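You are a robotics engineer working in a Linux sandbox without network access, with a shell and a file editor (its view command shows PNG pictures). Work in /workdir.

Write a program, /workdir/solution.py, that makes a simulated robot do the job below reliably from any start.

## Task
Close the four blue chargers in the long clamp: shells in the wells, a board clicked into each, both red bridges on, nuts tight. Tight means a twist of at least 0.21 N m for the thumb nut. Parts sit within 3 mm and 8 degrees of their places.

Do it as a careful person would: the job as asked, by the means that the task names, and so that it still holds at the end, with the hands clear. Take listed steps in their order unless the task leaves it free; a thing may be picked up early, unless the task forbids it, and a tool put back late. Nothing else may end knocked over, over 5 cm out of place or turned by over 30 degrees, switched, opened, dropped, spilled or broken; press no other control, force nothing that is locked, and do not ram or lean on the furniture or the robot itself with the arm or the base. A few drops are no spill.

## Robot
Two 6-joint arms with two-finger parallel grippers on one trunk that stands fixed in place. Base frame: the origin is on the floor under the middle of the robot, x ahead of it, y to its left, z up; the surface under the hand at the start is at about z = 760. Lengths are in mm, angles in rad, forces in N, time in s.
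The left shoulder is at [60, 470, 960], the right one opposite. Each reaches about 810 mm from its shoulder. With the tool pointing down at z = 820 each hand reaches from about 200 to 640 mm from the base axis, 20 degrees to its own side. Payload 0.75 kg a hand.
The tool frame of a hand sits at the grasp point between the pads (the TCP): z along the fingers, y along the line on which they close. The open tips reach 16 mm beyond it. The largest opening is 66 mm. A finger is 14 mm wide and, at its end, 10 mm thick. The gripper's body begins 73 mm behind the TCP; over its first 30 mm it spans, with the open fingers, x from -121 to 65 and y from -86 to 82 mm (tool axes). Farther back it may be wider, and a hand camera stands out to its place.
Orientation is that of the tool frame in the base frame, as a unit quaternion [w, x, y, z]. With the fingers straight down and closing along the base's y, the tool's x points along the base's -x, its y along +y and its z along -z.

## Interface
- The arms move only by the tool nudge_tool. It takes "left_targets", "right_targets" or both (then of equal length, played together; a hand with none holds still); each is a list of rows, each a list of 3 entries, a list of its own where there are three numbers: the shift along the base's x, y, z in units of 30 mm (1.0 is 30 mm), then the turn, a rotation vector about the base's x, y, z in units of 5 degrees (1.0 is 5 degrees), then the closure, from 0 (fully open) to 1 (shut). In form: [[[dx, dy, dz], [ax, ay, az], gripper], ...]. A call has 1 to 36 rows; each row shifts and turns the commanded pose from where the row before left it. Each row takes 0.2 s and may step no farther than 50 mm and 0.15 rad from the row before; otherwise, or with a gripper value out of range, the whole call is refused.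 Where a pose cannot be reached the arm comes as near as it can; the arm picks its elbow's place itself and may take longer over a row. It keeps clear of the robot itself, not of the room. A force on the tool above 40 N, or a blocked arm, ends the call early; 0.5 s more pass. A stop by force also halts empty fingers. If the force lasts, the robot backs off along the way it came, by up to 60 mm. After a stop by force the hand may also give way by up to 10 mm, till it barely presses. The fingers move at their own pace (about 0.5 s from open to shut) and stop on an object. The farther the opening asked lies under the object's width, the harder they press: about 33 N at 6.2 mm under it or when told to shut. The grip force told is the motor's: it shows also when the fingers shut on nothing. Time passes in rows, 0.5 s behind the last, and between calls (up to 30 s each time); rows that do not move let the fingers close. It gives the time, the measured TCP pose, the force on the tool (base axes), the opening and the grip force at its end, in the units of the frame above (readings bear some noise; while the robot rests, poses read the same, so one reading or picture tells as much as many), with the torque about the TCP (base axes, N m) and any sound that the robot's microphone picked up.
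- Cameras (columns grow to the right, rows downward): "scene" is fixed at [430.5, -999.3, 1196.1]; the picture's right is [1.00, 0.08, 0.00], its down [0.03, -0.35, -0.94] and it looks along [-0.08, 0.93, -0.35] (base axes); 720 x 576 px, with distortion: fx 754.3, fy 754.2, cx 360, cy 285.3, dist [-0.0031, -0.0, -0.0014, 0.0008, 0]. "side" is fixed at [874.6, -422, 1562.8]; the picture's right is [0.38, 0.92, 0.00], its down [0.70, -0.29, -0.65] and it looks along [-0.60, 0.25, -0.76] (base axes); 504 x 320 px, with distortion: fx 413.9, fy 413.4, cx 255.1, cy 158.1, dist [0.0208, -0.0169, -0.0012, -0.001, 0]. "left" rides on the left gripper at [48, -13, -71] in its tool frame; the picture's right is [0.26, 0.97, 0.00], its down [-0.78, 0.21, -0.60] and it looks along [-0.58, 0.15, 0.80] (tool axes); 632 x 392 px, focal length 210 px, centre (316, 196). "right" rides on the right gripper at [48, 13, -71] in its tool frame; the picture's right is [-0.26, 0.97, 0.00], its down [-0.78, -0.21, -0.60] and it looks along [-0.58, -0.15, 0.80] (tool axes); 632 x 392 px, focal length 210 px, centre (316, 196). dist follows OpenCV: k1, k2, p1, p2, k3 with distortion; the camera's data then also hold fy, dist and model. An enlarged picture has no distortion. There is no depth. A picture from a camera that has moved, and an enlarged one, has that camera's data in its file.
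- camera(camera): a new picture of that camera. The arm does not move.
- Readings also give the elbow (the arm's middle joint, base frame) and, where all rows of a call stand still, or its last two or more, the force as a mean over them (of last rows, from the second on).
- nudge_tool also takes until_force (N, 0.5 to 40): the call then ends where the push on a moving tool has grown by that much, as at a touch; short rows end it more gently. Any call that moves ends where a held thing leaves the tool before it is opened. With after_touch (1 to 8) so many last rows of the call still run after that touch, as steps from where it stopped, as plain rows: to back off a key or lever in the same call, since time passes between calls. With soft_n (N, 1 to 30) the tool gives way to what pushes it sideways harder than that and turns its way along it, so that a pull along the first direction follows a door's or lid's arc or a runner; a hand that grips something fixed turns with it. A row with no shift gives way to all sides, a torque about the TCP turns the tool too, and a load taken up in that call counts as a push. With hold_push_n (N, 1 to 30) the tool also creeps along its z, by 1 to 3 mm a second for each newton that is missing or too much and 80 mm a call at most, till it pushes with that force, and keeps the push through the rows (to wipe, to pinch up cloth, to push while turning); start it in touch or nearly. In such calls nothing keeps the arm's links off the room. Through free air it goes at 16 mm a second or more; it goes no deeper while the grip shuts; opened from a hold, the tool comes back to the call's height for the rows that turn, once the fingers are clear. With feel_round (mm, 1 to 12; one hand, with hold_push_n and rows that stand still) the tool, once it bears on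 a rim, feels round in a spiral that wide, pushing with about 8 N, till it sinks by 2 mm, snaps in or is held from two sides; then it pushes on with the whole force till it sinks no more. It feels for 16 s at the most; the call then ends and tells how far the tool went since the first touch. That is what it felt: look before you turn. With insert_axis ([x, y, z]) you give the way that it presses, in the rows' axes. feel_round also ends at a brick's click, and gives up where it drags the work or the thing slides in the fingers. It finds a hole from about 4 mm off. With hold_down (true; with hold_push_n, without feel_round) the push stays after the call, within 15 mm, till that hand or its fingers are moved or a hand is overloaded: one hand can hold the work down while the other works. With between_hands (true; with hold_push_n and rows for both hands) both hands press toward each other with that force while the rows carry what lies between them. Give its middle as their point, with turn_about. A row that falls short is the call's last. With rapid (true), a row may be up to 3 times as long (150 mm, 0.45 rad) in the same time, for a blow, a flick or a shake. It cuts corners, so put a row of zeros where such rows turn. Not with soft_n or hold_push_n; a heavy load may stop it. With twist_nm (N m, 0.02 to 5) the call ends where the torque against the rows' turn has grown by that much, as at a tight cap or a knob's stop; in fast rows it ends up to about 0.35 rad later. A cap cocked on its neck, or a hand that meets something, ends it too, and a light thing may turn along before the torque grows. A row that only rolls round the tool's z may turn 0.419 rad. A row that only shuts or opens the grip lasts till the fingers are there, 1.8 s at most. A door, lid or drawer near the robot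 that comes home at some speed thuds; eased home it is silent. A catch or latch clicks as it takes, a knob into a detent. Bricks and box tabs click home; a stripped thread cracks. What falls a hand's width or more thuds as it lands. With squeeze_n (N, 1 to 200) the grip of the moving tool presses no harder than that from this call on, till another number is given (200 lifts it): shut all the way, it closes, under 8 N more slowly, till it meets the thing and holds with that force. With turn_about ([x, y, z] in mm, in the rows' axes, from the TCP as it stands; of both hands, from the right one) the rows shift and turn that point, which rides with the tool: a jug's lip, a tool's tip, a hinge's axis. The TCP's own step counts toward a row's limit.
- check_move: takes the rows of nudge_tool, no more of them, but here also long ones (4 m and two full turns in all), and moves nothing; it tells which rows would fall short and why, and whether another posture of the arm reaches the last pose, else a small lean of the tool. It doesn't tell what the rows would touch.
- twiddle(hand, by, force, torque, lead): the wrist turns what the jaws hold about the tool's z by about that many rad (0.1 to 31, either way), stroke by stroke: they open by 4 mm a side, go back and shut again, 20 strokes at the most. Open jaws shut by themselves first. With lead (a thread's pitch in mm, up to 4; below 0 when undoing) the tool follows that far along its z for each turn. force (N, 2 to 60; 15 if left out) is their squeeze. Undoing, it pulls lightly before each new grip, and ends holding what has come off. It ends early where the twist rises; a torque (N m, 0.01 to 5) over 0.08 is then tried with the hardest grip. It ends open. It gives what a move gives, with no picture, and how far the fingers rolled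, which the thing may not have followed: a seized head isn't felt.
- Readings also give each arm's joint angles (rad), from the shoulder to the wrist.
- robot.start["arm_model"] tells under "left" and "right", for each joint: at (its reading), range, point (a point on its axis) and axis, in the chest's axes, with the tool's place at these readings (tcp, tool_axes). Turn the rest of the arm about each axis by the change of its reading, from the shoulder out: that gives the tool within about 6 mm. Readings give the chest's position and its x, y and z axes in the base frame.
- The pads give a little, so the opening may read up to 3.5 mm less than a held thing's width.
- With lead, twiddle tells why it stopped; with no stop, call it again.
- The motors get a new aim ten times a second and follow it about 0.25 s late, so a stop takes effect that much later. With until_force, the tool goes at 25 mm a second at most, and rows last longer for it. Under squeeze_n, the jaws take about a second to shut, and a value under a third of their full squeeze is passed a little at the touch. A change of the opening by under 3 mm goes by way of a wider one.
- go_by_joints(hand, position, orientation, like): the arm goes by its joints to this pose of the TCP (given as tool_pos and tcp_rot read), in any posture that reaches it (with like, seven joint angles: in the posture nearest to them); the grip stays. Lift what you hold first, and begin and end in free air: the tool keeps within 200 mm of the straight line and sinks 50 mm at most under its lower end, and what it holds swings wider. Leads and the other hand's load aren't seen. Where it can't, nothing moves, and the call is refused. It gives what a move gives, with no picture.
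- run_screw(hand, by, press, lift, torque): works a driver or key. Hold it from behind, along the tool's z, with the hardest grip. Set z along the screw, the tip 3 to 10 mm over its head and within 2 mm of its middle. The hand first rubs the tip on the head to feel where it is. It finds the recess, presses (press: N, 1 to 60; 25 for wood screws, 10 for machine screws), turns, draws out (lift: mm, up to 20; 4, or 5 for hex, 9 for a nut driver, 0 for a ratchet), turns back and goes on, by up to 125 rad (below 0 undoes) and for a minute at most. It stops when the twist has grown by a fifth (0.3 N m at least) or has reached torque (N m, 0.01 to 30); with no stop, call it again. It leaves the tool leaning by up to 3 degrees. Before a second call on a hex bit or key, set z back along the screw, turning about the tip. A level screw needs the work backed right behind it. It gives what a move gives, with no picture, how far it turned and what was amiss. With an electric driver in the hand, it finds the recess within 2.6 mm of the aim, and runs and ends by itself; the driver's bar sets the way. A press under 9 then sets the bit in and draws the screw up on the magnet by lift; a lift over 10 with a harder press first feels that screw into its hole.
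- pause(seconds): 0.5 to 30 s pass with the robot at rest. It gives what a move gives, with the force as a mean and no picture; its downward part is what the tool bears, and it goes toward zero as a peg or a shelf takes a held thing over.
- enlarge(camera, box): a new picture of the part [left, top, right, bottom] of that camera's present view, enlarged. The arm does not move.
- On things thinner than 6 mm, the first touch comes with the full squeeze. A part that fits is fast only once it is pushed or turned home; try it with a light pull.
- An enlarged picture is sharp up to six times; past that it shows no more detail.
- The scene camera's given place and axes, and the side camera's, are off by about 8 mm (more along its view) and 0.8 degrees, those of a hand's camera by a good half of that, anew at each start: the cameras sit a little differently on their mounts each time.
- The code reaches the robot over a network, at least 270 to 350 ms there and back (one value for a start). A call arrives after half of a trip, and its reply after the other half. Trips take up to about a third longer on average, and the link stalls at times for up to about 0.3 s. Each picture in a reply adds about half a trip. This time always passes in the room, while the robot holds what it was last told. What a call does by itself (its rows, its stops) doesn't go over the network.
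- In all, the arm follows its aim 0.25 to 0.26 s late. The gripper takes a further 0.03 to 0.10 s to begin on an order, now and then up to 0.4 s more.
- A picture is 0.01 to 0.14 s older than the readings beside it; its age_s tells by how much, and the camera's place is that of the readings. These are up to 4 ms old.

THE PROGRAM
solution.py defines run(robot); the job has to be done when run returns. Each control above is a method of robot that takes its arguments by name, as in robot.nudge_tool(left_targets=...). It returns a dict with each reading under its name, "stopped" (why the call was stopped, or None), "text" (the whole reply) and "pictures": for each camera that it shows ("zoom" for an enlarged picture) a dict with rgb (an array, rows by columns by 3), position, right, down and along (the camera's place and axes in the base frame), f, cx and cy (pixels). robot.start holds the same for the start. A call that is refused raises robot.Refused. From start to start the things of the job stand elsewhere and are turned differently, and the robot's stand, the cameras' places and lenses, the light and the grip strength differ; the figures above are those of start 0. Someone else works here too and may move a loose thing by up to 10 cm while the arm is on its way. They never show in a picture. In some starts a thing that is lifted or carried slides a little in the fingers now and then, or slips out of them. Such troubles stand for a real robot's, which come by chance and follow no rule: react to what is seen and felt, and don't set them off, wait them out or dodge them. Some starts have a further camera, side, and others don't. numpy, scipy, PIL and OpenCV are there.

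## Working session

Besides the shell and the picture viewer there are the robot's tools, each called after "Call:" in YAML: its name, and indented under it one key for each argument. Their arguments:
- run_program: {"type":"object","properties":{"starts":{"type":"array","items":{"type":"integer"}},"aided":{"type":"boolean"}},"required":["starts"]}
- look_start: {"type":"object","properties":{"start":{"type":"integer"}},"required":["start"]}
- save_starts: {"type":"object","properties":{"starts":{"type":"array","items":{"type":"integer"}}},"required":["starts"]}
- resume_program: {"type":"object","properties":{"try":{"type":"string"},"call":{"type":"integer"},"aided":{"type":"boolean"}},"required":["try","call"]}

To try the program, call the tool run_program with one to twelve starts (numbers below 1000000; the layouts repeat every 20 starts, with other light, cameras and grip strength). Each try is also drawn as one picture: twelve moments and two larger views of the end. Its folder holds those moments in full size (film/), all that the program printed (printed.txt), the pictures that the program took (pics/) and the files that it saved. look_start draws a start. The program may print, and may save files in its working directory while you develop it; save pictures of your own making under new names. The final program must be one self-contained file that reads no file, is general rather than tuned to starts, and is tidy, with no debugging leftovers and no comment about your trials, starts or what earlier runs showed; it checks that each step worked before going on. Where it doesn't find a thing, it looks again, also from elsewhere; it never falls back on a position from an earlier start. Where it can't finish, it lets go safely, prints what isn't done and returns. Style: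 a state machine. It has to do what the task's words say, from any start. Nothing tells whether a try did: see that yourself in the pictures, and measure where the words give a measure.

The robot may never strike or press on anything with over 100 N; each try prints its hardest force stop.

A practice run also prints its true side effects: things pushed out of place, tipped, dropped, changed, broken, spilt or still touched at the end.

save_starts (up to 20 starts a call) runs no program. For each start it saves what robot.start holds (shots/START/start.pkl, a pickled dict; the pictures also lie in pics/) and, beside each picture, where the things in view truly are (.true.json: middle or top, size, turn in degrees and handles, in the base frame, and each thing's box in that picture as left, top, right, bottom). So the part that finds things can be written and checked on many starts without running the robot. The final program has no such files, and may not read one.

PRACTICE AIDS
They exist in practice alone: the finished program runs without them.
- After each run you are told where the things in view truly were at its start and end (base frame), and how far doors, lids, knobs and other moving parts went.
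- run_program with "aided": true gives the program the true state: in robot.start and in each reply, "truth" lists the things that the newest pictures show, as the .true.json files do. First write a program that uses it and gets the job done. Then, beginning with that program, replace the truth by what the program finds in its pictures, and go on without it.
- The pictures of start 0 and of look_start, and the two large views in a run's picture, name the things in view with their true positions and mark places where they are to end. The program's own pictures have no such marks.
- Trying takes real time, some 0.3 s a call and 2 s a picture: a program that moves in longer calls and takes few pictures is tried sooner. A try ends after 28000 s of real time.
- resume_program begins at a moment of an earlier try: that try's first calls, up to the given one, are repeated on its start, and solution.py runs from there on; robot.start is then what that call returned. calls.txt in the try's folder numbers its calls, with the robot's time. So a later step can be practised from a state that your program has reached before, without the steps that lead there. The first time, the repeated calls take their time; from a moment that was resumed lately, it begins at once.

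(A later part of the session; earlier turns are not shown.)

```bash
cd /workdir; cat src/30_pictures.py src/40_shapes.py
```

```text
# ------------------------------------------------------------------ pictures and outlines
# An outline is an array with one row for each sample of an edge: its point, its tangent, and
# the mix of colours that rises toward the inside (on the tangent's left, seen from the camera).

RED, GREEN, BLUE = np.eye(3)
ANY_CHANGE = np.zeros(3)


def outline(points, tangents, colour):
    return np.c_[points, tangents, np.tile(colour, (len(points), 1))]


def line(start, end, count, colour):
    start, way = np.array(start, float), np.subtract(end, start)
    along = (np.arange(count)[:, None] + 1.0) / (count + 1)
    return outline(start + way * along, np.tile(way / norm(way), (count, 1)), colour)


def rectangle(half, z, spacing, colour):
    corners = [np.array([sx * half[0], sy * half[1], z]) for sx, sy in ((-1, -1), (1, -1), (1, 1), (-1, 1))]
    return np.vstack([line(a, b, max(int(norm(b - a) / spacing), 2), colour)
                      for a, b in zip(corners, corners[1:] + corners[:1])])


def stadium(half, z, spacing, colour):
    """An oblong along y with round ends; with equal halves, a circle."""
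    radius, straight = half[0], half[1] - half[0]
    count = int(np.pi * radius / spacing) + 1
    angle = (np.arange(count) + 0.5) / count * np.pi
    cos, sin = np.cos(angle), np.sin(angle)
    end = outline(np.c_[radius * cos, straight + radius * sin, z + 0 * cos], np.c_[-sin, cos, 0 * cos], colour)
    if straight > 0:
        side = line((radius, -straight, z), (radius, straight, z), int(2 * straight / spacing), colour)
        end = np.vstack([side, end])
    return np.vstack([end, placed(turn(z=180), end)])


def placed(pose, edges):
    return np.c_[carry(pose, edges[:, :3]), edges[:, 3:6] @ pose[:3, :3].T, edges[:, 6:]]


Block = namedtuple("Block", "pose half")


def block(pose, half, low, high):
    return Block(pose @ shift(z=(low + high) / 2), np.array([*half, (high - low) / 2]))


def corners(body):
    return carry(body.pose, lattice(*[(-half, half) for half in body.half]))


def clearance(points, blocks):
    """The least distance from the points to the blocks; negative inside one."""
    least = np.inf
    for pose, half in blocks:
        beyond = abs(carry(invert(pose), points)) - half
        least = min(least, (norm(np.maximum(beyond, 0), axis=1) + np.minimum(beyond.max(1), 0)).min())
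    return least


def in_sight(points, eye, blocks):
    """Which points no block hides from the eye."""
    clear = np.ones(len(points), bool)
    for pose, half in blocks:
        back = invert(pose)
        start, way = carry(back, points), carry(back, eye) - carry(back, points) + 1e-9
        crossings = np.stack([(-half - start) / way, (half - start) / way])
        enter, leave = crossings.min(0).max(1), crossings.max(0).min(1)
        clear &= (enter > leave) | (leave < 0) | (enter > 1)
    return clear


def sample(image, pixels):
    pixels = np.asarray(pixels, np.float32)
    flat = pixels.reshape(len(pixels), -1, 2)
    values = cv2.remap(image, flat, None, cv2.INTER_LINEAR, borderMode=cv2.BORDER_REPLICATE)
    return values.reshape(pixels.shape[:-1] + image.shape[2:])


Fit = namedtuple("Fit", "pose support count information")


class Shot:
    """One picture, with the pose of its camera and the part of it that the fingers leave free."""

    def __init__(self, picture):
        axes = np.transpose([picture["right"], picture["down"], picture["along"]])
        self.pose = frame(picture["position"], axes)
        self.focal, self.centre = picture["f"], np.array([picture["cx"], picture["cy"]]) - 0.5
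        self.rgb = picture["rgb"].astype(np.float32)
        self.free = np.zeros(self.rgb.shape[:2], np.float32)
        self.free[3:-3, 3:-3] = 1

    @property
    def eye(self):
        return self.pose[:3, 3]

    def project(self, points):
        ahead = carry(invert(self.pose), points)
        depth = ahead[..., 2:]
        return np.where(depth > 5, ahead[..., :2] / np.maximum(depth, 5) * self.focal + self.centre, -1e4)

    def sees(self, points):
        return sample(self.free, self.project(points)) > 0.9

    def cover(self, points, margin=3):
        """Marks the convex body with these corner points as hiding what lies behind it."""
        hull = cv2.convexHull(self.project(points).round().astype(np.int32))
        cv2.fillConvexPoly(self.free, hull, 0)
        cv2.polylines(self.free, [hull], True, 0, int(2 * margin * self.focal / 210) + 1)

    def traces(self, edges):
        """Pixels of the samples, and the unit steps across them toward the inside."""
        pixels = self.project(edges[:, :3])
        along = self.project(edges[:, :3] + 0.05 * edges[:, 3:6]) - pixels
        along /= norm(along, axis=1, keepdims=True) + 1e-12
        return pixels, along @ [[0, -1], [1, 0]]

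    def rise(self, edges, pixels, across, width):
        """How steeply each edge's colour rises at these pixels, given as (edge, candidate, 2)."""
        step = across[:, None] * width
        change = sample(self.rgb, pixels + step) - sample(self.rgb, pixels - step)
        colours = edges[:, None, 6:]
        return np.where(colours.any(2), (change * colours).sum(2), norm(change, axis=2) / 2)

    def measure(self, edges, reach):
        """Where the picture's edges lie within reach of the samples, and how far each is trusted."""
        pixels, across = self.traces(edges)
        offsets = span(reach + 1, 0.5)
        probes = pixels[:, None] + offsets[:, None] * across[:, None]
        sideways = (across @ [[0, 1], [-1, 0]])[:, None]
        rise = sum(self.rise(edges, probes + k * sideways, across, 0.75) for k in (-1, 0, 1)) / 3
        before, here, after = rise[:, :-2], rise[:, 1:-1], rise[:, 2:]
        merit = np.where((here >= before) & (here > after), here * np.exp(-0.5 * (offsets[1:-1] / reach) ** 2), -1)
        best = np.arange(len(edges)), merit.argmax(1)
        bend = np.minimum(before[best] - 2 * here[best] + after[best], -1e-6)
        offset = offsets[1:-1][best[1]] + 0.25 * np.clip((before[best] - after[best]) / bend, -1, 1)
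        trust = np.where(merit[best] > 3, np.minimum(here[best] / 15, 1), 0)
        return pixels + offset[:, None] * across, across, trust

    def visible(self, model, pose, blocks):
        edges = placed(pose, model)
        return edges[self.sees(edges[:, :3]) & in_sight(edges[:, :3], self.eye, blocks)]

    def lengths(self, edges):
        """How much edge in the picture each sample stands for."""
        return np.minimum(norm(np.gradient(self.project(edges[:, :3]), axis=0), axis=1), 8)

    def search(self, model, pose, moves, blocks=(), width=1.5):
        """Of the poses move @ pose, the one whose outline lies best on the picture's edges."""
        edges = self.visible(model, pose, blocks)
        if len(edges) < 8:
            return pose
        along = np.cumsum(self.lengths(edges))
        edges = edges[np.unique(np.searchsorted(along, np.linspace(0, along[-1], 100)))]
        pixels = self.project((edges[:, :3] @ moves[:, :3, :3].reshape(-1, 3).T).reshape(len(edges), -1, 3)
                              + moves[:, :3, 3])
        rise = self.rise(edges, pixels, self.traces(edges)[1], width) * sample(self.free, pixels)
        return moves[np.clip(rise, -10, 30).sum(0).argmax()] @ pose

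    def fit(self, model, pose, pivot, spread, blocks=(), reaches=(4, 3, 2), expected=None):
        """Fits a pose to the edges, as a shift and turn of the expected one in the pivot's frame."""
        expected = pose if expected is None else expected
        prior = np.linalg.inv(spread if np.ndim(spread) == 2 else np.diag(np.square(spread, dtype=float)))
        support, edges, information = 0.0, [], np.zeros((6, 6))
        for reach in reaches:
            edges = self.visible(model, pose, blocks)
            if len(edges) < 6:
                return Fit(pose, 0.0, 0, prior)
            found, across, trust = self.measure(edges, reach)
            points = carry(invert(pose), edges[:, :3])
            for _ in range(4):
                ahead = carry(invert(self.pose) @ pose, points)
                miss = ((self.project(carry(pose, points)) - found) * across).sum(1)
                slope = np.c_[across, -(across * ahead[:, :2]).sum(1) / ahead[:, 2]] * self.focal / ahead[:, 2:]
                slope = slope @ (invert(self.pose) @ pivot)[:3, :3]
                slope = np.c_[slope, np.radians(np.cross(carry(invert(pivot) @ pose, points), slope))]
                weight = trust / (1 + (miss / (0.25 * reach)) ** 2)
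                information = slope.T @ (slope * weight[:, None])
                strayed = as_vector(invert(pivot) @ pose @ invert(expected) @ pivot)
                step = np.linalg.solve(information + prior, slope.T @ (weight * miss) + prior @ strayed)
                pose = pivot @ as_pose(-step) @ invert(pivot) @ pose
            support = float(np.average(trust * (abs(miss) < 1.0), weights=self.lengths(edges)))
        return Fit(pose, support, len(edges), information + prior)


def moves_about(pivot, *axes):
    """All combinations of these shifts along x, y, z and turns about them, in the pivot's frame."""
    steps = lattice(*axes)
    moves = np.tile(np.eye(4), (len(steps), 1, 1))
    moves[:, :3, 3] = steps[:, :3]
    moves[:, :3, :3] = Rotation.from_rotvec(steps[:, 3:], degrees=True).as_matrix()
    return pivot @ moves @ invert(pivot)


# ------------------------------------------------------------------ shapes
# Each thing has its origin in the middle of its top face and its length along y.

TABLE = 760.0


def finger_outline(opening):
    """The fingers' edges as a hand's own camera sees them, in the tool frame."""
    tip, heel, front = np.array([4.9, 0.08, 14.79]), np.array([-1.36, 0.08, 14.79]), np.array([8.0, 2.19, 15.76])
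    edges = np.vstack([line(front, front + [6.18, 12.99, -30], 20, GREEN), line(heel, tip, 4, GREEN),
                       line(heel + [-16.38, 4.59, -45], heel, 20, GREEN)])
    edges[:, 1] += opening / 2
    return np.vstack([edges, edges * [1, -1, 1, -1, 1, -1, 1, 1, 1]])


def finger_corners(opening):
    finger = np.array([[8, 0, 16], [8, 2.2, 16], [-1.4, 0, 15], [-1.4, 2.2, 15], [14, 15, -14], [24, 5, -42],
                       [24, 36, -42], [-34, 7, -75], [-34, 45, -75]]) + [0, opening / 2, 0]
    return finger, finger * [1, -1, 1]


def hand_surface(opening):
    """Points on the fingers and on the undersides of their rail, the camera and the motor."""
    fingers = [np.linspace(a, b, 8) for finger in finger_corners(opening) for a, b in combinations(finger, 2)]
    return np.vstack([*fingers, lattice(span(32, 8), span(88, 8), [-73]), lattice(span(16, 8) + 50, span(32, 8), [-68]),
                      lattice(span(36, 9) - 86, span(45, 9), [-92])])


def paleness(rgb):
    red, green, _ = np.moveaxis(rgb, -1, 0)
    return np.clip(np.minimum((red / green - 0.78) / 0.1, (1.6 - red / green) / 0.1), -1, 1)


def blueness(rgb):
    _, green, blue = np.moveaxis(rgb, -1, 0)
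    return np.clip((blue / green - 1.25) / 0.15, -1, 1)


def redness(rgb):
    red, green, blue = np.moveaxis(rgb, -1, 0)
    return np.clip((red / np.maximum(green, blue) - 1.35) / 0.25, -1, 1)


def brassiness(rgb):
    red, _, blue = np.moveaxis(rgb, -1, 0)
    return np.minimum(paleness(rgb), (red / blue - 1.05) / 0.1)


def tray_colours(rgb):
    return np.maximum(paleness(rgb), blueness(rgb))


@dataclass(eq=False)
class Kind:
    name: str
    half: tuple             # half its width and length
    height: float
    outline: np.ndarray     # the edges of its top face
    colour: object          # gives 1 for its colour and -1 for others
    patch: float = 0.0      # how far along y from the middle that colour shows
    bite: float = 0.0       # how far the fingertips go under its top
    spins: tuple = (0,)     # turns about z that leave it the same
    hole: np.ndarray = None
    foot: tuple = ()        # lower edges that the camera of the holding hand sees
    skirt: float = 0.0      # how far down the sides look like the top face

    def edges(self, eye):
        """The outline as seen from a place in the thing's frame: a skirt in view shows by its lower edge."""
        edges = self.outline.copy()
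        near = np.cross(eye - edges[:, :3], edges[:, 3:6])[:, 2] > 0
        edges[near & ~edges[:, 6:].any(1), 2] -= self.skirt
        return edges

    def body(self, pose):
        return block(pose, self.half, -self.height, -0.5)


WELLS, POSTS, POCKETS = (29.0, -29.0, -101.0, 101.0), (65.0, -65.0), (-90.0, -30.0, 30.0, 90.0)
POST_HALF, STUD_TOP, TAB_HALF, TAB_HEIGHT = (4.5, 4.5), 50.5, (13.0, 160.0), 7.0

CLAMP = Kind("clamp", (30.1, 135.0), 35.5, np.vstack(
    [rectangle((30.1, 135.0), 0, 5, RED)] + [placed(shift(y=y), stadium((12.45, 21.05), 0, 3.5, -RED)) for y in WELLS]),
    paleness)
TRAY = Kind("tray", (52.7, 125.2), 29.0, rectangle((52.7, 125.2), 0, 5, RED), tray_colours)
SHELL = Kind("shell", (10.0, 19.0), 57.0, stadium((8.55, 17.95), 0, 2, -BLUE), blueness, patch=15, bite=22,
             foot=stadium((9.8, 19.2), -39.5, 1.5, (BLUE - RED) / 2)[18:27])
SOCKET = rectangle((2.55, 6.2), 0, 1.2, -GREEN)
BASE_PLATE = rectangle((7.05, 15.3), -39, 1.5, 2 * GREEN - RED - BLUE)
BOARD = Kind("board", (7.95, 18.2), 40.0, np.vstack([stadium((7.9, 18.1), 0, 2.5, ANY_CHANGE), SOCKET]), paleness,
             patch=12, bite=16, hole=SOCKET, foot=BASE_PLATE[BASE_PLATE[:, 1] > 10], skirt=3.4)
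SQUARE_HOLE, ROUND_HOLE = rectangle((5.55, 5.55), 0, 2.5, -RED), stadium((4.05, 4.05), 0, 1.5, -RED)
BRIDGE = Kind("bridge", (11.0, 53.9), 14.0, np.vstack([rectangle((11.0, 53.9), 0, 3, (RED - GREEN) / 2), SQUARE_HOLE]),
              redness, patch=45, bite=12, spins=(0, 180), hole=SQUARE_HOLE)
NUT = Kind("nut", (14.0, 14.0), 16.0, np.vstack([stadium((13.4, 13.4), 0, 2.5, ANY_CHANGE), ROUND_HOLE]),
           brassiness, patch=9, bite=13, spins=tuple(range(0, 360, 15)), hole=ROUND_HOLE)
EMPTY_POCKETS = {SHELL: stadium((11.15, 20.5), 0, 4, -RED), BOARD: rectangle((7.2, 17.8), 0, 4, -RED)}


@dataclass(eq=False)
class Part:
    """A part, at a pose in the frame of what carries it: a fixture, a hand or (None) the table."""
    kind: Kind
    carrier: object
    local: np.ndarray


@dataclass(eq=False)
class Seat(Part):
    """A place for a part, which it enters at a depth above its end; it may stop short by the leeway."""
    depth: float
    leeway: float = 3.5


RIM, CAP_TOP = 26.0, 29.0     # heights of a seated shell and of its clicked board over the clamp
JOB = ([Seat(SHELL, CLAMP, shift(0, y, RIM), 17) for y in WELLS]
       + [Seat(BOARD, CLAMP, shift(0, y, CAP_TOP), 38, leeway=19) for y in WELLS]
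       + [Seat(BRIDGE, CLAMP, shift(0, y, CAP_TOP + BRIDGE.height), 22) for y in POSTS]
       + [Seat(NUT, CLAMP, shift(0, y, CAP_TOP + BRIDGE.height + NUT.height), 7, leeway=9.5) for y in POSTS])
TRAY_POCKETS = ([Seat(SHELL, TRAY, shift(27, y, 33), 15) for y in POCKETS]
                + [Seat(BOARD, TRAY, shift(-27, y, 21.8), 18) for y in POCKETS])
RESTS = TRAY_POCKETS + [JOB[3]] + [Seat(BRIDGE, TRAY, shift(0, y, BRIDGE.height), 0) for y in (-95, -60, 0, 60, 95)]
```

```bash
cd /workdir; cat src/50_hand.py src/60_survey.py src/70_bench.py
```

```text
# ------------------------------------------------------------------ a hand and its camera


class Hand(Arm):
    """An arm with the camera that rides on it."""

    def __init__(self, link, name):
        super().__init__(link, name)
        self.told_mount = invert(self.told) @ Shot(link.robot.start["pictures"][name]).pose
        self.mount = self.told_mount
        self.load = None

    def picture(self):
        return self.link.call("camera", camera=self.name)["pictures"][self.name]

    def develop(self, picture):
        shot = Shot(picture)
        shot.hand, shot.joints = self, self.joints_at(shot.pose @ invert(self.told_mount))
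        self.situate(shot)
        for body in finger_corners(self.opening):
            shot.cover(carry(shot.tool, body))
        return shot

    def situate(self, shot):
        shot.tool = self.pose_at(shot.joints + self.offsets)
        shot.pose = shot.tool @ self.mount

    def find_mount(self, pictures):
        """How the camera truly sits on the hand, from the fingers in these pictures."""
        shot = Shot(pictures[0])
        shot.rgb = np.mean([60 * np.log(p["rgb"] + np.float32(10)) for p in pictures], axis=0)
        shot.pose = self.told_mount
        model = finger_outline(self.opening)
        moves = moves_about(shot.pose, span(10, 1), span(10, 1), span(20, 2), [0], [0], [0])
        tool = shot.search(model, np.eye(4), moves)
        fit = shot.fit(model, tool, shot.pose, [3, 3, 6, 0.25, 0.25, 0.25], expected=np.eye(4))
        return fit._replace(pose=invert(fit.pose) @ self.told_mount)


class Atlas:
    """A Kalman filter over both arms' joint offsets, their cameras' mounts and the two fixtures' places."""

    SLOTS = {"right": np.arange(12), "left": np.arange(12, 24), "clamp": np.arange(24, 27), "tray": np.arange(27, 30)}
    OFFSET_SPREAD = [1.0, 1.0, 1.0, 2.5, 2.5, 2.5]
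    FIT_SPREAD = [0.3, 0.3, 0.4, 0.1, 0.15, 0.05]
    DRIFT = 0.1     # degrees of offset that a radian of joint travel may bring

    def __init__(self, hands):
        self.hands, self.known, self.seen_at = hands, set(), {}
        self.state = np.zeros(30)
        self.spread = np.diag(np.square((self.OFFSET_SPREAD + [3, 3, 6, 0.25, 0.25, 0.25]) * 2 + [100, 100, 30] * 2))

    def pose(self, fixture, state=None):
        x, y, yaw = (self.state if state is None else state)[self.SLOTS[fixture.name]]
        return shift(x, y, TABLE + fixture.height) @ turn(z=yaw)

    def reset(self, slots, values, covariance):
        self.state[slots] = values
        self.spread[slots], self.spread[:, slots] = 0, 0
        self.spread[np.ix_(slots, slots)] = covariance
        self.publish()

    def set_mount(self, hand, fit):
        self.reset(self.SLOTS[hand.name][6:], as_vector(invert(hand.told_mount) @ fit.pose), invert(fit.information))

    def set_place(self, fixture, pose):
        self.reset(self.SLOTS[fixture.name], [*pose[:2, 3], heading(pose)], np.diag(np.square([60, 60, 20])))
        self.known.add(fixture)

    def loosen(self, fixture):
        """Allows for a loose fixture's having been nudged."""
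        slots = self.SLOTS[fixture.name]
        self.spread[slots, slots] += np.square([1.5, 1.5, 0.7])

    def publish(self):
        for hand in self.hands:
            own = self.state[self.SLOTS[hand.name]]
            hand.offsets, hand.mount = np.radians(own[:6]), hand.told_mount @ as_pose(own[6:])

    def linearise(self, shot, fixture, pose, state):
        """How far from the given pose the fixture should appear in the shot, and the slopes of that."""
        hand, slots = shot.hand, self.SLOTS[shot.hand.name]

        def apparent(values):
            camera = hand.pose_at(shot.joints + np.radians(values[slots[:6]])) @ hand.told_mount
            camera = camera @ as_pose(values[slots[6:]])
            return as_vector(invert(pose) @ shot.pose @ invert(camera) @ self.pose(fixture, values))

        here, slopes = apparent(state), np.zeros((6, 30))
        for slot in (*slots, *self.SLOTS[fixture.name]):
            slopes[:, slot] = (apparent(state + 0.01 * np.eye(30)[slot]) - here) / 0.01
        return here, slopes

    def doubt(self, shot, fixture):
        """The covariance of where the fixture will appear in the shot."""
        slots = self.SLOTS[shot.hand.name][:6]
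        travel = abs(shot.joints - self.seen_at.get(shot.hand.name, shot.joints)).sum()
        self.spread[slots, slots] += self.DRIFT ** 2 * travel
        self.seen_at[shot.hand.name] = shot.joints
        slopes = self.linearise(shot, fixture, self.pose(fixture), self.state)[1]
        return slopes @ self.spread @ slopes.T + np.diag(np.square(self.FIT_SPREAD))

    def learn(self, shot, fixture, fit):
        """Takes in a fit of the fixture, unless it is too far from what was expected."""
        noise = 4 * invert(fit.information) + np.diag(np.square(self.FIT_SPREAD))
        state = self.state
        for _ in range(3):
            here, slopes = self.linearise(shot, fixture, fit.pose, state)
            surprise = slopes @ (state - self.state) - here
            weights = invert(slopes @ self.spread @ slopes.T + noise)
            gain = self.spread @ slopes.T @ weights
            state = self.state + gain @ surprise
        if surprise @ weights @ surprise > 60:
            return False
        self.state, self.spread = state, self.spread - gain @ slopes @ self.spread
        self.publish()
        shot.hand.situate(shot)
        return True


# ------------------------------------------------------------------ finding things from afar

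CELL = 2.0
PLAN_X, PLAN_Y = np.arange(170, 660, CELL), np.arange(-640, 480, CELL)


def plan_view(shot, height):
    """The picture laid on a level plane, and where that plane is seen steeply enough."""
    points = lattice(PLAN_X, PLAN_Y, [TABLE + height]).reshape(len(PLAN_X), len(PLAN_Y), 3)
    pixels = shot.project(points)
    steep = norm(points[..., :2] - shot.eye[:2], axis=2) < 1.5 * (shot.eye[2] - TABLE - height)
    return sample(shot.rgb, pixels) + 1, (sample(shot.free, pixels) > 0.9) & steep


def stencil(half, margin, yaw):
    """Masks of a turned rectangle and of the margin round it."""
    steps = span(norm(half) + margin, CELL)
    local = carry(turn(z=-yaw), lattice(steps, steps, [0]))[:, :2].reshape(len(steps), len(steps), 2)
    beyond = (abs(local) - half).max(2)
    inside, around = beyond < 0, (beyond > 2) & (beyond < margin)
    return (inside / inside.sum()).astype(np.float32), (around / around.sum()).astype(np.float32)


def matches(shot, kind, yaws, count):
    """The poses on the table at which the shot best shows a patch of the kind's size and colour."""
    rgb, seen = plan_view(shot, kind.height)
    evidence = (np.clip(kind.colour(rgb), -1, 1) * seen).astype(np.float32)
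    scores = []
    for yaw in yaws:
        inside, around = stencil(kind.half, 14, yaw)
        scores.append(cv2.filter2D(evidence, -1, inside - around, borderType=cv2.BORDER_CONSTANT) / 2)
    best, poses = np.max(scores, axis=0), []
    while len(poses) < count and best.max() > 0.35:
        i, j = np.unravel_index(best.argmax(), best.shape)
        yaw = yaws[np.argmax([score[i, j] for score in scores])]
        poses.append(shift(PLAN_X[i], PLAN_Y[j], TABLE + kind.height) @ turn(z=yaw))
        cv2.circle(best, (int(j), int(i)), int(max(kind.half[0], 25) / CELL), -1, -1)
    return poses


# ------------------------------------------------------------------ what lies where


def shows(shot, kind, fit, least_support):
    """Whether a fitted outline has the edges, the hole and the colour of its kind."""
    if fit.support < least_support or fit.count < 0.3 * len(kind.outline):
        return False
    if kind.hole is not None and shot.fit(kind.hole, fit.pose, fit.pose, [0.1] * 6, reaches=(2,)).support < 0.5:
        return False
    patches = carry(fit.pose, [[0, kind.patch, 0], [0, -kind.patch, 0]])
    return bool(np.all(kind.colour(sample(shot.rgb, shot.project(patches)) + 1)[shot.sees(patches)] > -0.5))


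class Bench:
    """What is known of the fixtures and the parts, kept up from the hands' pictures."""

    def __init__(self, hands):
        self.atlas = Atlas(hands)
        self.parts = [Part(pocket.kind, TRAY, pocket.local) for pocket in TRAY_POCKETS]
        self.fitted = []        # the parts that are in their final places

    def frame_of(self, carrier):
        if isinstance(carrier, Hand):
            return carrier.pose
        return self.atlas.pose(carrier) if carrier else np.eye(4)

    def pose(self, part):
        return self.frame_of(part.carrier) @ part.local

    def place(self, part, carrier, pose):
        part.carrier, part.local = carrier, invert(self.frame_of(carrier)) @ pose

    def located(self, part):
        return part.carrier not in (CLAMP, TRAY) or part.carrier in self.atlas.known

    def occupant(self, seat):
        return next((part for part in self.parts if part.kind is seat.kind and part.carrier is seat.carrier
                     and norm(part.local[:2, 3] - seat.local[:2, 3]) < 20), None)

    def spares(self, kind):
        """The parts of a kind that are still to be used, wherever their place is known."""
        return [part for part in self.parts if part.kind is kind and part not in self.fitted and self.located(part)]

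    def blocks(self, *left_out):
        blocks = [fixture.body(self.atlas.pose(fixture)) for fixture in self.atlas.known]
        if CLAMP in self.atlas.known:
            clamp = self.atlas.pose(CLAMP)
            blocks += [block(clamp @ shift(y=y), POST_HALF, 0, STUD_TOP) for y in POSTS]
            blocks.append(block(clamp, TAB_HALF, -CLAMP.height, TAB_HEIGHT - CLAMP.height))
        return blocks + [part.kind.body(self.pose(part)) for part in self.parts
                         if part not in left_out and self.located(part)]

    def outline(self, fixture):
        if fixture is CLAMP:
            return CLAMP.outline
        return np.vstack([TRAY.outline] + [
            placed(pocket.local, pocket.kind.outline[::2]) if self.occupant(pocket)
            else placed(shift(*pocket.local[:2, 3]), EMPTY_POCKETS[pocket.kind]) for pocket in TRAY_POCKETS])

    def observe(self, shot):
        """Learns from the fixtures in a shot; gives those that should have been seen and were not."""
        missed = []
        for fixture in (CLAMP, TRAY):
            if fixture not in self.atlas.known:
                self.discover(shot, fixture)
            elif len(shot.visible(self.outline(fixture), self.atlas.pose(fixture), self.blocks())) >= 50:
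                if not (self.follow(shot, fixture) or self.discover(shot, fixture)):
                    missed.append(fixture)
        return missed

    def follow(self, shot, fixture):
        outline, expected, blocks = self.outline(fixture), self.atlas.pose(fixture), self.blocks()
        doubt = self.atlas.doubt(shot, fixture)
        x, y, z, _, _, yaw = np.clip(2.5 * np.sqrt(np.diag(doubt)), [6, 6, 0, 0, 0, 0], [28, 28, 8, 0, 0, 3])
        step = max(x, y, 12) / 12
        moves = moves_about(expected, span(x, step), span(y, step), span(z, 4), [0], [0], span(yaw, 1.5))
        pose = shot.search(outline, expected, moves, blocks, width=1.5 * step ** 0.5)
        fit = shot.fit(outline, pose, expected, 4 * doubt, blocks, reaches=(7, 5, 3, 2), expected=expected)
        return fit.support > 0.6 and self.atlas.learn(shot, fixture, fit)

    def discover(self, shot, fixture):
        outline, fits = self.outline(fixture), []
        for pose in matches(shot, fixture, np.arange(-42, 43, 6), 2):
            moves = moves_about(pose, span(8, 2.6), span(24, 3), span(20, 10), [0], [0], span(3, 3))
            pose = shot.search(outline, pose, moves, width=2.5)
            fits.append(shot.fit(outline, pose, pose, [20, 20, 15, 3, 3, 5], reaches=(10, 7, 5, 3, 2)))
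        fits = [fit for fit in fits if fit.support > 0.8 and fit.count > 0.6 * len(fixture.outline)]
        if not fits:
            return False
        fit = max(fits, key=lambda fit: fit.support * fit.count)
        if fixture not in self.atlas.known:
            self.atlas.set_place(fixture, fit.pose)
        return self.atlas.learn(shot, fixture, fit)

    def measure(self, shot, kind, expected, reach, spread, part=None, least_support=0.6):
        """The pose of a part that is within reach of where it is expected, or None."""
        blocks, edges = self.blocks(part), kind.edges(carry(invert(expected), shot.eye))
        moves = moves_about(expected, span(reach, 1), span(reach, 1), [0], [0], [0], span(min(reach, 6), 3))
        pose = shot.search(edges, expected, moves, blocks)
        fit = shot.fit(edges, pose, expected, spread, blocks, expected=expected)
        return fit.pose if shows(shot, kind, fit, least_support) else None

    def confirm(self, shot, part, reach=8, spread=(5, 5, 0.7, 0.7, 0.7, 5)):
        """Corrects a resting part's pose from the shot; tells whether it is there."""
        pose = self.measure(shot, part.kind, self.pose(part), reach, spread, part)
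        if pose is not None:
            self.place(part, part.carrier, pose)
        return pose is not None

    def confirm_load(self, shot):
        """Corrects how the load lies between the pads, where it can slide and swivel; tells whether it is seen."""
        load = shot.hand.load
        expected = self.pose(load)
        eye = carry(invert(expected), shot.eye)
        edges = np.vstack([load.kind.edges(eye), *(load.kind.foot if eye[1] > 28 else ())])
        pivot = expected @ shift(z=-load.kind.bite / 2)
        moves = moves_about(pivot, [0], span(8, 1), span(16, 1), span(20, 4), [0], [0])
        for pose in (expected, shot.search(edges, expected, moves)):
            fit = shot.fit(edges, pose, pivot, [0.4, 3, 3, 1.5, 0.4, 0.6], expected=pose)
            if shows(shot, load.kind, fit, 0.7):
                self.place(load, shot.hand, fit.pose)
                return True
        return False

    def recount(self, shot, kind):
        """Adds the parts of a kind that the shot shows in pockets that were thought empty."""
        for pocket in TRAY_POCKETS:
            if pocket.kind is kind and TRAY in self.atlas.known and not self.occupant(pocket):
                if self.measure(shot, kind, self.pose(pocket), 2, [1, 1, 0.5, 0.5, 0.5, 2], None, 0.7) is not None:
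                    self.parts.append(Part(kind, TRAY, pocket.local))

    def spot(self, shot, kind):
        """Adds the bridges or nuts that the shot shows on the table."""
        yaws, spread = (np.arange(-90, 90, 7.5), [8, 8, 1, 1, 1, 6]) if kind is BRIDGE else ([0], [6, 6, 1, 6, 6, 0.1])
        for pose in matches(shot, kind, yaws, 4):
            if clearance([pose[:3, 3]], self.blocks()) > 8.5:
                pose = self.measure(shot, kind, pose, 8, spread, None, 0.75)
                if pose is not None and clearance([pose[:3, 3]], self.blocks()) > 8.5:
                    self.parts.append(Part(kind, None, pose))

    def free_spots(self, shot):
        """Places on the mat, each with how far round it the shot shows the mat to be bare."""
        rgb, seen = plan_view(shot, 0)
        bare = seen & (rgb[..., 1] > 1.2 * rgb[..., 0]) & (rgb[..., 1] > rgb[..., 2]) & (PLAN_X > 190)[:, None]
        room = cv2.distanceTransform(bare.astype(np.uint8), cv2.DIST_L2, 5) * CELL
        return [(PLAN_X[i], PLAN_Y[j], room[i, j]) for i, j in np.argwhere(room > 40) if i % 10 == j % 10 == 0]
```

```bash
cd /workdir; cat src/80_plans.py src/90_job.py
```

```text
# ------------------------------------------------------------------ choosing hands and grips

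HOVER = 26.0                # a held part waits this far over the mouth of its seat
TILTS = range(0, 37, 4)     # a hand reaches farther with its fingers leaning outward
RELAY_COST = 14.0           # in degrees of tilt

Plan = namedtuple("Plan", "cost hand part spin grip seat")


def gripping(kind, tilt=0.0, along=0.0):
    """The tool's pose on a part: closing across it, the camera toward its +y."""
    return (shift(0, along, -kind.bite / 3) @ turn(x=tilt) @ turn(z=-90) @ DOWN
            @ shift(z=2 / 3 * kind.bite - TIP_Z))


def opening_for(kind):
    return 2 * kind.half[0] + 13


def facing(hand):
    """Seats are taken so that the hand leans, and its camera looks, toward the other hand's side."""
    return turn(z=0 if hand.name == "right" else 180)


class Planner:
    def __init__(self, bench, right, left):
        self.bench, self.right, self.left = bench, right, left

    def strain(self, hand, tool, kind, blocks):
        """What speaks against a pose of the tool: infinite if it is out of reach or meets something."""
        lifted = shift(z=35) @ tool
        if not (hand.reaches(tool) and hand.reaches(lifted)):
            return np.inf
        room = clearance(carry(tool, hand_surface(opening_for(kind))), blocks)
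        return 4 * max(6 - room, 0) + 0.8 * max(22 - hand.stretch(lifted), 0) if room > -2 else np.inf

    def moves(self, hand, part, seats):
        """The ways in which one hand can bring a part to one of the seats."""
        kind, pose, blocks = part.kind, self.bench.pose(part), self.bench.blocks(part)
        spins = [turn(z=spin) @ facing(hand) for spin in kind.spins]
        for tilt in TILTS:
            ways = []
            for along in (0, -15, 15, -30, 30) if kind is BRIDGE else (0,):
                grip = gripping(kind, tilt, along)
                starts = [self.strain(hand, pose @ spin @ grip, kind, blocks)
                          + abs(wrap(heading(pose @ spin @ facing(hand)))) / 100 for spin in spins]
                for seat in seats if min(starts) < np.inf else ():
                    if not (tilt and kind is NUT and seat.carrier is CLAMP):
                        end = self.bench.pose(seat) @ shift(z=seat.leeway) @ facing(hand) @ grip
                        cost = tilt + abs(along) / 2 + min(starts) + self.strain(hand, end, kind, blocks)
                        ways += [Plan(cost, hand, part, spins[np.argmin(starts)], grip, seat)] * int(cost < np.inf)
            yield from ways
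            if len({way.seat for way in ways if way.cost < tilt + 6}) == len(seats):
                return

    def onward_cost(self, rest, seat):
        stand_in = Part(rest.kind, rest.carrier, rest.local)
        return min((way.cost for way in self.moves(self.right, stand_in, [seat])), default=np.inf)

    def rests(self, kind, spots):
        """Where a part can be left for another grip."""
        seats = [rest for rest in RESTS if rest.kind is kind and self.bench.located(rest)]
        if kind in (BRIDGE, NUT):
            roomy = {(x, y) for x, y, room in spots if room > kind.half[1] + 12}
            nearest = sorted(roomy, key=lambda spot: np.hypot(spot[0] - 300, spot[1] + (kind is NUT) * 200))
            seats += [Seat(kind, None, shift(x, y, TABLE + kind.height), 0) for x, y in nearest[:4]]
        return [rest for rest in seats if not self.bench.occupant(rest)]

    def route(self, seat, spots):
        """The best next move toward filling the seat, directly or by way of a rest; None if there is none."""
        spares = self.bench.spares(seat.kind)
        ways = [way for hand in (self.right, self.left)[:1 + (seat.kind is SHELL)] for part in spares
                for way in self.moves(hand, part, [seat])]
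        if min((way.cost for way in ways), default=np.inf) > 24:
            onward = {rest: self.onward_cost(rest, seat) for rest in self.rests(seat.kind, spots) if rest is not seat}
            rests = [rest for rest, cost in onward.items() if cost < np.inf]
            for hand, part in product((self.left, self.right), spares if rests else ()):
                if hand is self.left or part.carrier is None:
                    ways += [way._replace(cost=RELAY_COST + max(way.cost, onward[way.seat]) + way.cost / 10)
                             for way in self.moves(hand, part, rests)]
        return min(ways, key=lambda way: way.cost, default=None)


# ------------------------------------------------------------------ the job

CLEAR_HEIGHT = 875.0        # on the way, nothing hangs lower than this
MOST_TROUBLES = 12          # for one seat
PROBES = [(0, 0), (0, 0), (0.9, 0), (-0.9, 0), (0, 2), (0, -2), (1.8, 0), (-1.8, 0)]    # aims at a seat, try by try


def vantage(x, y, z, pitch, yaw):
    return shift(x, y, z) @ turn(y=pitch) @ turn(z=yaw) @ DOWN


PARKS = {"right": vantage(300, -400, 1080, 0, -60), "left": vantage(300, 300, 1080, 0, -15)}
VANTAGES = {"right": [vantage(380, -260, 1100, 8, 15), vantage(490, -260, 1060, 8, 15), vantage(450, -200, 1000, 0, -60),
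                      vantage(450, -500, 1020, 0, -90), vantage(330, -130, 1020, 0, -90)],
            "left": [PARKS["left"], vantage(480, 280, 1060, 8, -15), vantage(420, 260, 1020, 0, 60),
                     vantage(330, 130, 1020, 0, 90)]}


class Job:
    """The state machine: each state is a method that gives the next one."""

    def __init__(self, robot):
        self.link = Link(robot)
        self.right, self.left = Hand(self.link, "right"), Hand(self.link, "left")
        self.bench = Bench([self.right, self.left])
        self.planner = Planner(self.bench, self.right, self.left)
        self.open_seats = list(JOB)
        self.busy = None            # the hand that is out of its parking place
        self.plan, self.spots = None, []
        self.troubles = self.probes = 0

    def run(self):
        state = self.survey
        while state:
            try:
                state = state()
            except Trouble as trouble:
                state = self.recover(trouble)

    # ---- moving and looking

    def employ(self, hand):
        if self.busy not in (None, hand):
            self.travel(self.busy, PARKS[self.busy.name])
        self.busy = hand

    def travel(self, hand, goal):
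        """Moves up, across and down, unless the goal is close by."""
        hang = TIP_Z + (hand.load.kind.height if hand.load else 0)
        vias = [hand.drawn_in(shift(z=CLEAR_HEIGHT + hang - pose[2, 3]) @ pose)
                for pose in (hand.pose, goal) if pose[2, 3] - hang < CLEAR_HEIGHT]
        step = gap(hand.pose, goal)
        hand.sweep(*(vias if norm(step[:2]) > 30 or norm(step[3:]) > 40 else []), goal, pace=20 if hand.load else 35)

    def look(self, hand):
        shot = hand.develop(hand.picture())
        shot.missed = self.bench.observe(shot)
        return shot

    def take_stock(self, shot):
        for kind in (BRIDGE, NUT):
            self.bench.spot(shot, kind)
        self.spots += self.bench.free_spots(shot)

    def step_for(self, hand, part_pose):
        """The tool's pose that puts the load at this pose."""
        return part_pose @ invert(hand.load.local)

    # ---- states

    def survey(self):
        """Both cameras learn how they sit on their hands, and find the fixtures and the parts."""
        for hand, count in ((self.left, 1), (self.right, 3)):
            pictures = [self.link.robot.start["pictures"][hand.name]]
            for pose in VANTAGES[hand.name][:count]:
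                hand.sweep(pose)
                pictures.append(hand.picture())
            self.bench.atlas.set_mount(hand, hand.find_mount(pictures))
            shots = [hand.develop(picture) for picture in pictures]
            for step in (self.bench.observe, self.take_stock):
                for shot in shots:
                    hand.situate(shot)
                    step(shot)
        self.busy = self.right
        return self.choose

    def choose(self):
        if not self.open_seats:
            return self.finish
        self.plan = CLAMP in self.bench.atlas.known and self.planner.route(self.open_seats[0], self.spots)
        return self.approach if self.plan else self.search

    def search(self):
        """Looks from one place after another until there is a way to go on."""
        seat, self.spots = self.open_seats[0], []
        for hand in (self.busy, self.left if self.busy is self.right else self.right):
            for pose in sorted(VANTAGES[hand.name], key=lambda pose: norm(gap(hand.pose, pose)[:2])):
                self.employ(hand)
                self.travel(hand, pose)
                shot = self.look(hand)
                if TRAY in shot.missed:
                    self.bench.atlas.known.discard(TRAY)
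                    self.bench.discover(shot, TRAY)
                self.take_stock(shot)
                self.bench.recount(shot, seat.kind)
                if CLAMP in self.bench.atlas.known and self.planner.route(seat, self.spots):
                    return self.choose
        raise Trouble(f"no {seat.kind.name} was found within reach")

    def approach(self):
        """Hovers over the part and makes sure of its place."""
        _, hand, part, spin, grip, _ = self.plan
        self.employ(hand)
        hand.closure = 1 - opening_for(part.kind) / FULL_OPENING
        hover = shift(z=part.kind.bite + 26) @ self.bench.pose(part) @ spin @ grip
        self.travel(hand, hand.drawn_in(hover))
        self.bench.atlas.loosen(TRAY)
        shot = self.look(hand)
        if self.bench.confirm(shot, part, 10, (6, 6, 1, 8, 8, 0.1) if part.kind is NUT else (6, 6, 0.7, 0.7, 0.7, 5)):
            return self.grasp
        if part.carrier is TRAY and TRAY in shot.missed:
            self.bench.atlas.known.discard(TRAY)
            self.bench.discover(shot, TRAY)
        else:
            self.bench.parts.remove(part)
            self.take_stock(shot)
        raise Trouble(f"the {part.kind.name} is not where it was")

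    def grasp(self):
        _, hand, part, spin, grip, _ = self.plan
        pose = self.bench.pose(part)
        pose = shift(*pose[:3, 3]) @ turn(z=heading(pose)) @ spin
        goal, tips = pose @ grip, shift(z=TIP_Z)
        if norm(gap(hand.pose, goal)[:2]) > 5:
            hand.sweep(shift(z=part.kind.bite + 15) @ goal)
        if hand.lower(goal @ tips, tips, 3, aim=1.2) and gap(hand.pose, goal)[2] < -part.kind.bite / 2:
            raise Trouble(f"the fingers met something over the {part.kind.name}")
        hand.set_opening(0)
        if abs(hand.opening - 2 * part.kind.half[0] + 1) > 3:
            raise Trouble(f"the fingers closed to {hand.opening:.0f} mm on the {part.kind.name}")
        depth = next((rest.depth + 8 for rest in RESTS if self.bench.occupant(rest) is part), 8)
        self.bench.place(part, hand, self.bench.pose(part) @ spin)
        part.local[1, 3] = 0
        hand.load, self.probes = part, 0
        hand.rise(depth)
        return self.bring

    def seat_pose(self):
        hand, seat = self.plan.hand, self.plan.seat
        pose = self.bench.pose(seat)
        if seat.kind is BOARD and seat.carrier is CLAMP:
            shell = self.bench.occupant(Part(SHELL, CLAMP, seat.local))
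            pose = shift(*self.bench.pose(shell)[:2, 3], pose[2, 3]) @ turn(z=heading(self.bench.pose(shell)))
        return pose @ facing(hand)

    def bring(self):
        """Holds the part over its seat and looks at both."""
        hand, seat = self.plan.hand, self.plan.seat
        self.travel(hand, hand.drawn_in(self.step_for(hand, self.seat_pose() @ shift(z=seat.depth + HOVER))))
        self.check_hold()
        shot = self.look(hand)
        if not self.bench.confirm_load(shot):
            raise Trouble(f"the {seat.kind.name} is not seen in the fingers")
        return self.insert

    def check_hold(self):
        hand = self.plan.hand
        if hand.opening < hand.load.kind.half[0]:
            part, hand.load = hand.load, None
            self.bench.parts.remove(part)
            raise Trouble(f"the {part.kind.name} has slipped out of the fingers")

    def insert(self):
        hand, seat = self.plan.hand, self.plan.seat
        pose = self.seat_pose() @ shift(*PROBES[self.probes % len(PROBES)])
        foot = shift(z=-min(seat.kind.height, 45))
        goal, point = pose @ foot, hand.load.local @ foot
        step = gap(hand.pose @ point, goal)
        if norm(step[:2]) > 5 or norm(step[3:]) > 4:
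            hand.sweep(self.step_for(hand, pose @ shift(z=seat.depth + HOVER - 8)))
        met = hand.lower(goal @ shift(z=-5), point, seat.depth + 5, push=5)
        self.check_hold()
        short = -gap(hand.pose @ point, goal)[2]
        if met and short < seat.leeway:
            return self.tighten if seat.kind is NUT and seat.carrier is CLAMP else self.release
        self.probes += 1
        hand.rise(seat.depth - short + 8)
        raise Trouble(f"the {seat.kind.name} stopped {short:.0f} mm over its seat")

    def release(self):
        hand, seat = self.plan.hand, self.plan.seat
        part, hand.load = hand.load, None
        self.bench.place(part, seat.carrier, self.bench.pose(part) @ facing(hand))
        part.local[2, 3] = seat.local[2, 3]
        hand.set_opening(opening_for(part.kind))
        hand.rise(part.kind.bite + 20, step=12)
        return self.click if part.kind is BOARD and seat.carrier is CLAMP else self.verify

    def click(self):
        """Presses the board home with the shut fingertips, beside its socket."""
        hand, tips = self.plan.hand, shift(TIP_X, 0, TIP_Z)
        for along in (8, -8):
            goal = self.seat_pose() @ shift(y=along) @ turn(z=-90) @ DOWN
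            hand.closure, self.link.heard = 1.0, ""
            hand.sweep(shift(z=18) @ goal @ invert(tips))
            hand.lower(shift(z=-6) @ goal, tips, 12, aim=1.5, push=16, until=lambda: "snap" in self.link.heard)
            hand.rise(20, step=12)
            if "snap" in self.link.heard:
                hand.set_opening(opening_for(BOARD))
                return self.verify
        raise Trouble("the board did not click")

    def tighten(self):
        raise NotImplementedError

    def verify(self):
        """Looks whether the part sits where it was put."""
        _, hand, part, _, _, seat = self.plan
        shot = self.look(hand)
        if not self.bench.confirm(shot, part, 4, (2, 2, 2, 2, 2, 0.1 if part.kind is NUT else 3)):
            self.bench.parts.remove(part)
            raise Trouble(f"the {part.kind.name} is not seen in its seat")
        if seat is self.open_seats[0]:
            self.open_seats.remove(seat)
            self.bench.fitted.append(part)
            self.troubles = 0
        return self.choose

    def recover(self, trouble):
        print(f"Trouble: {trouble}")
        self.troubles += 1
        if self.troubles > MOST_TROUBLES:
            return None
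        if self.busy.load:
            return self.bring
        return self.choose

    def finish(self):
        self.travel(self.busy, PARKS[self.busy.name])


def run(robot):
    Job(robot).run()
```

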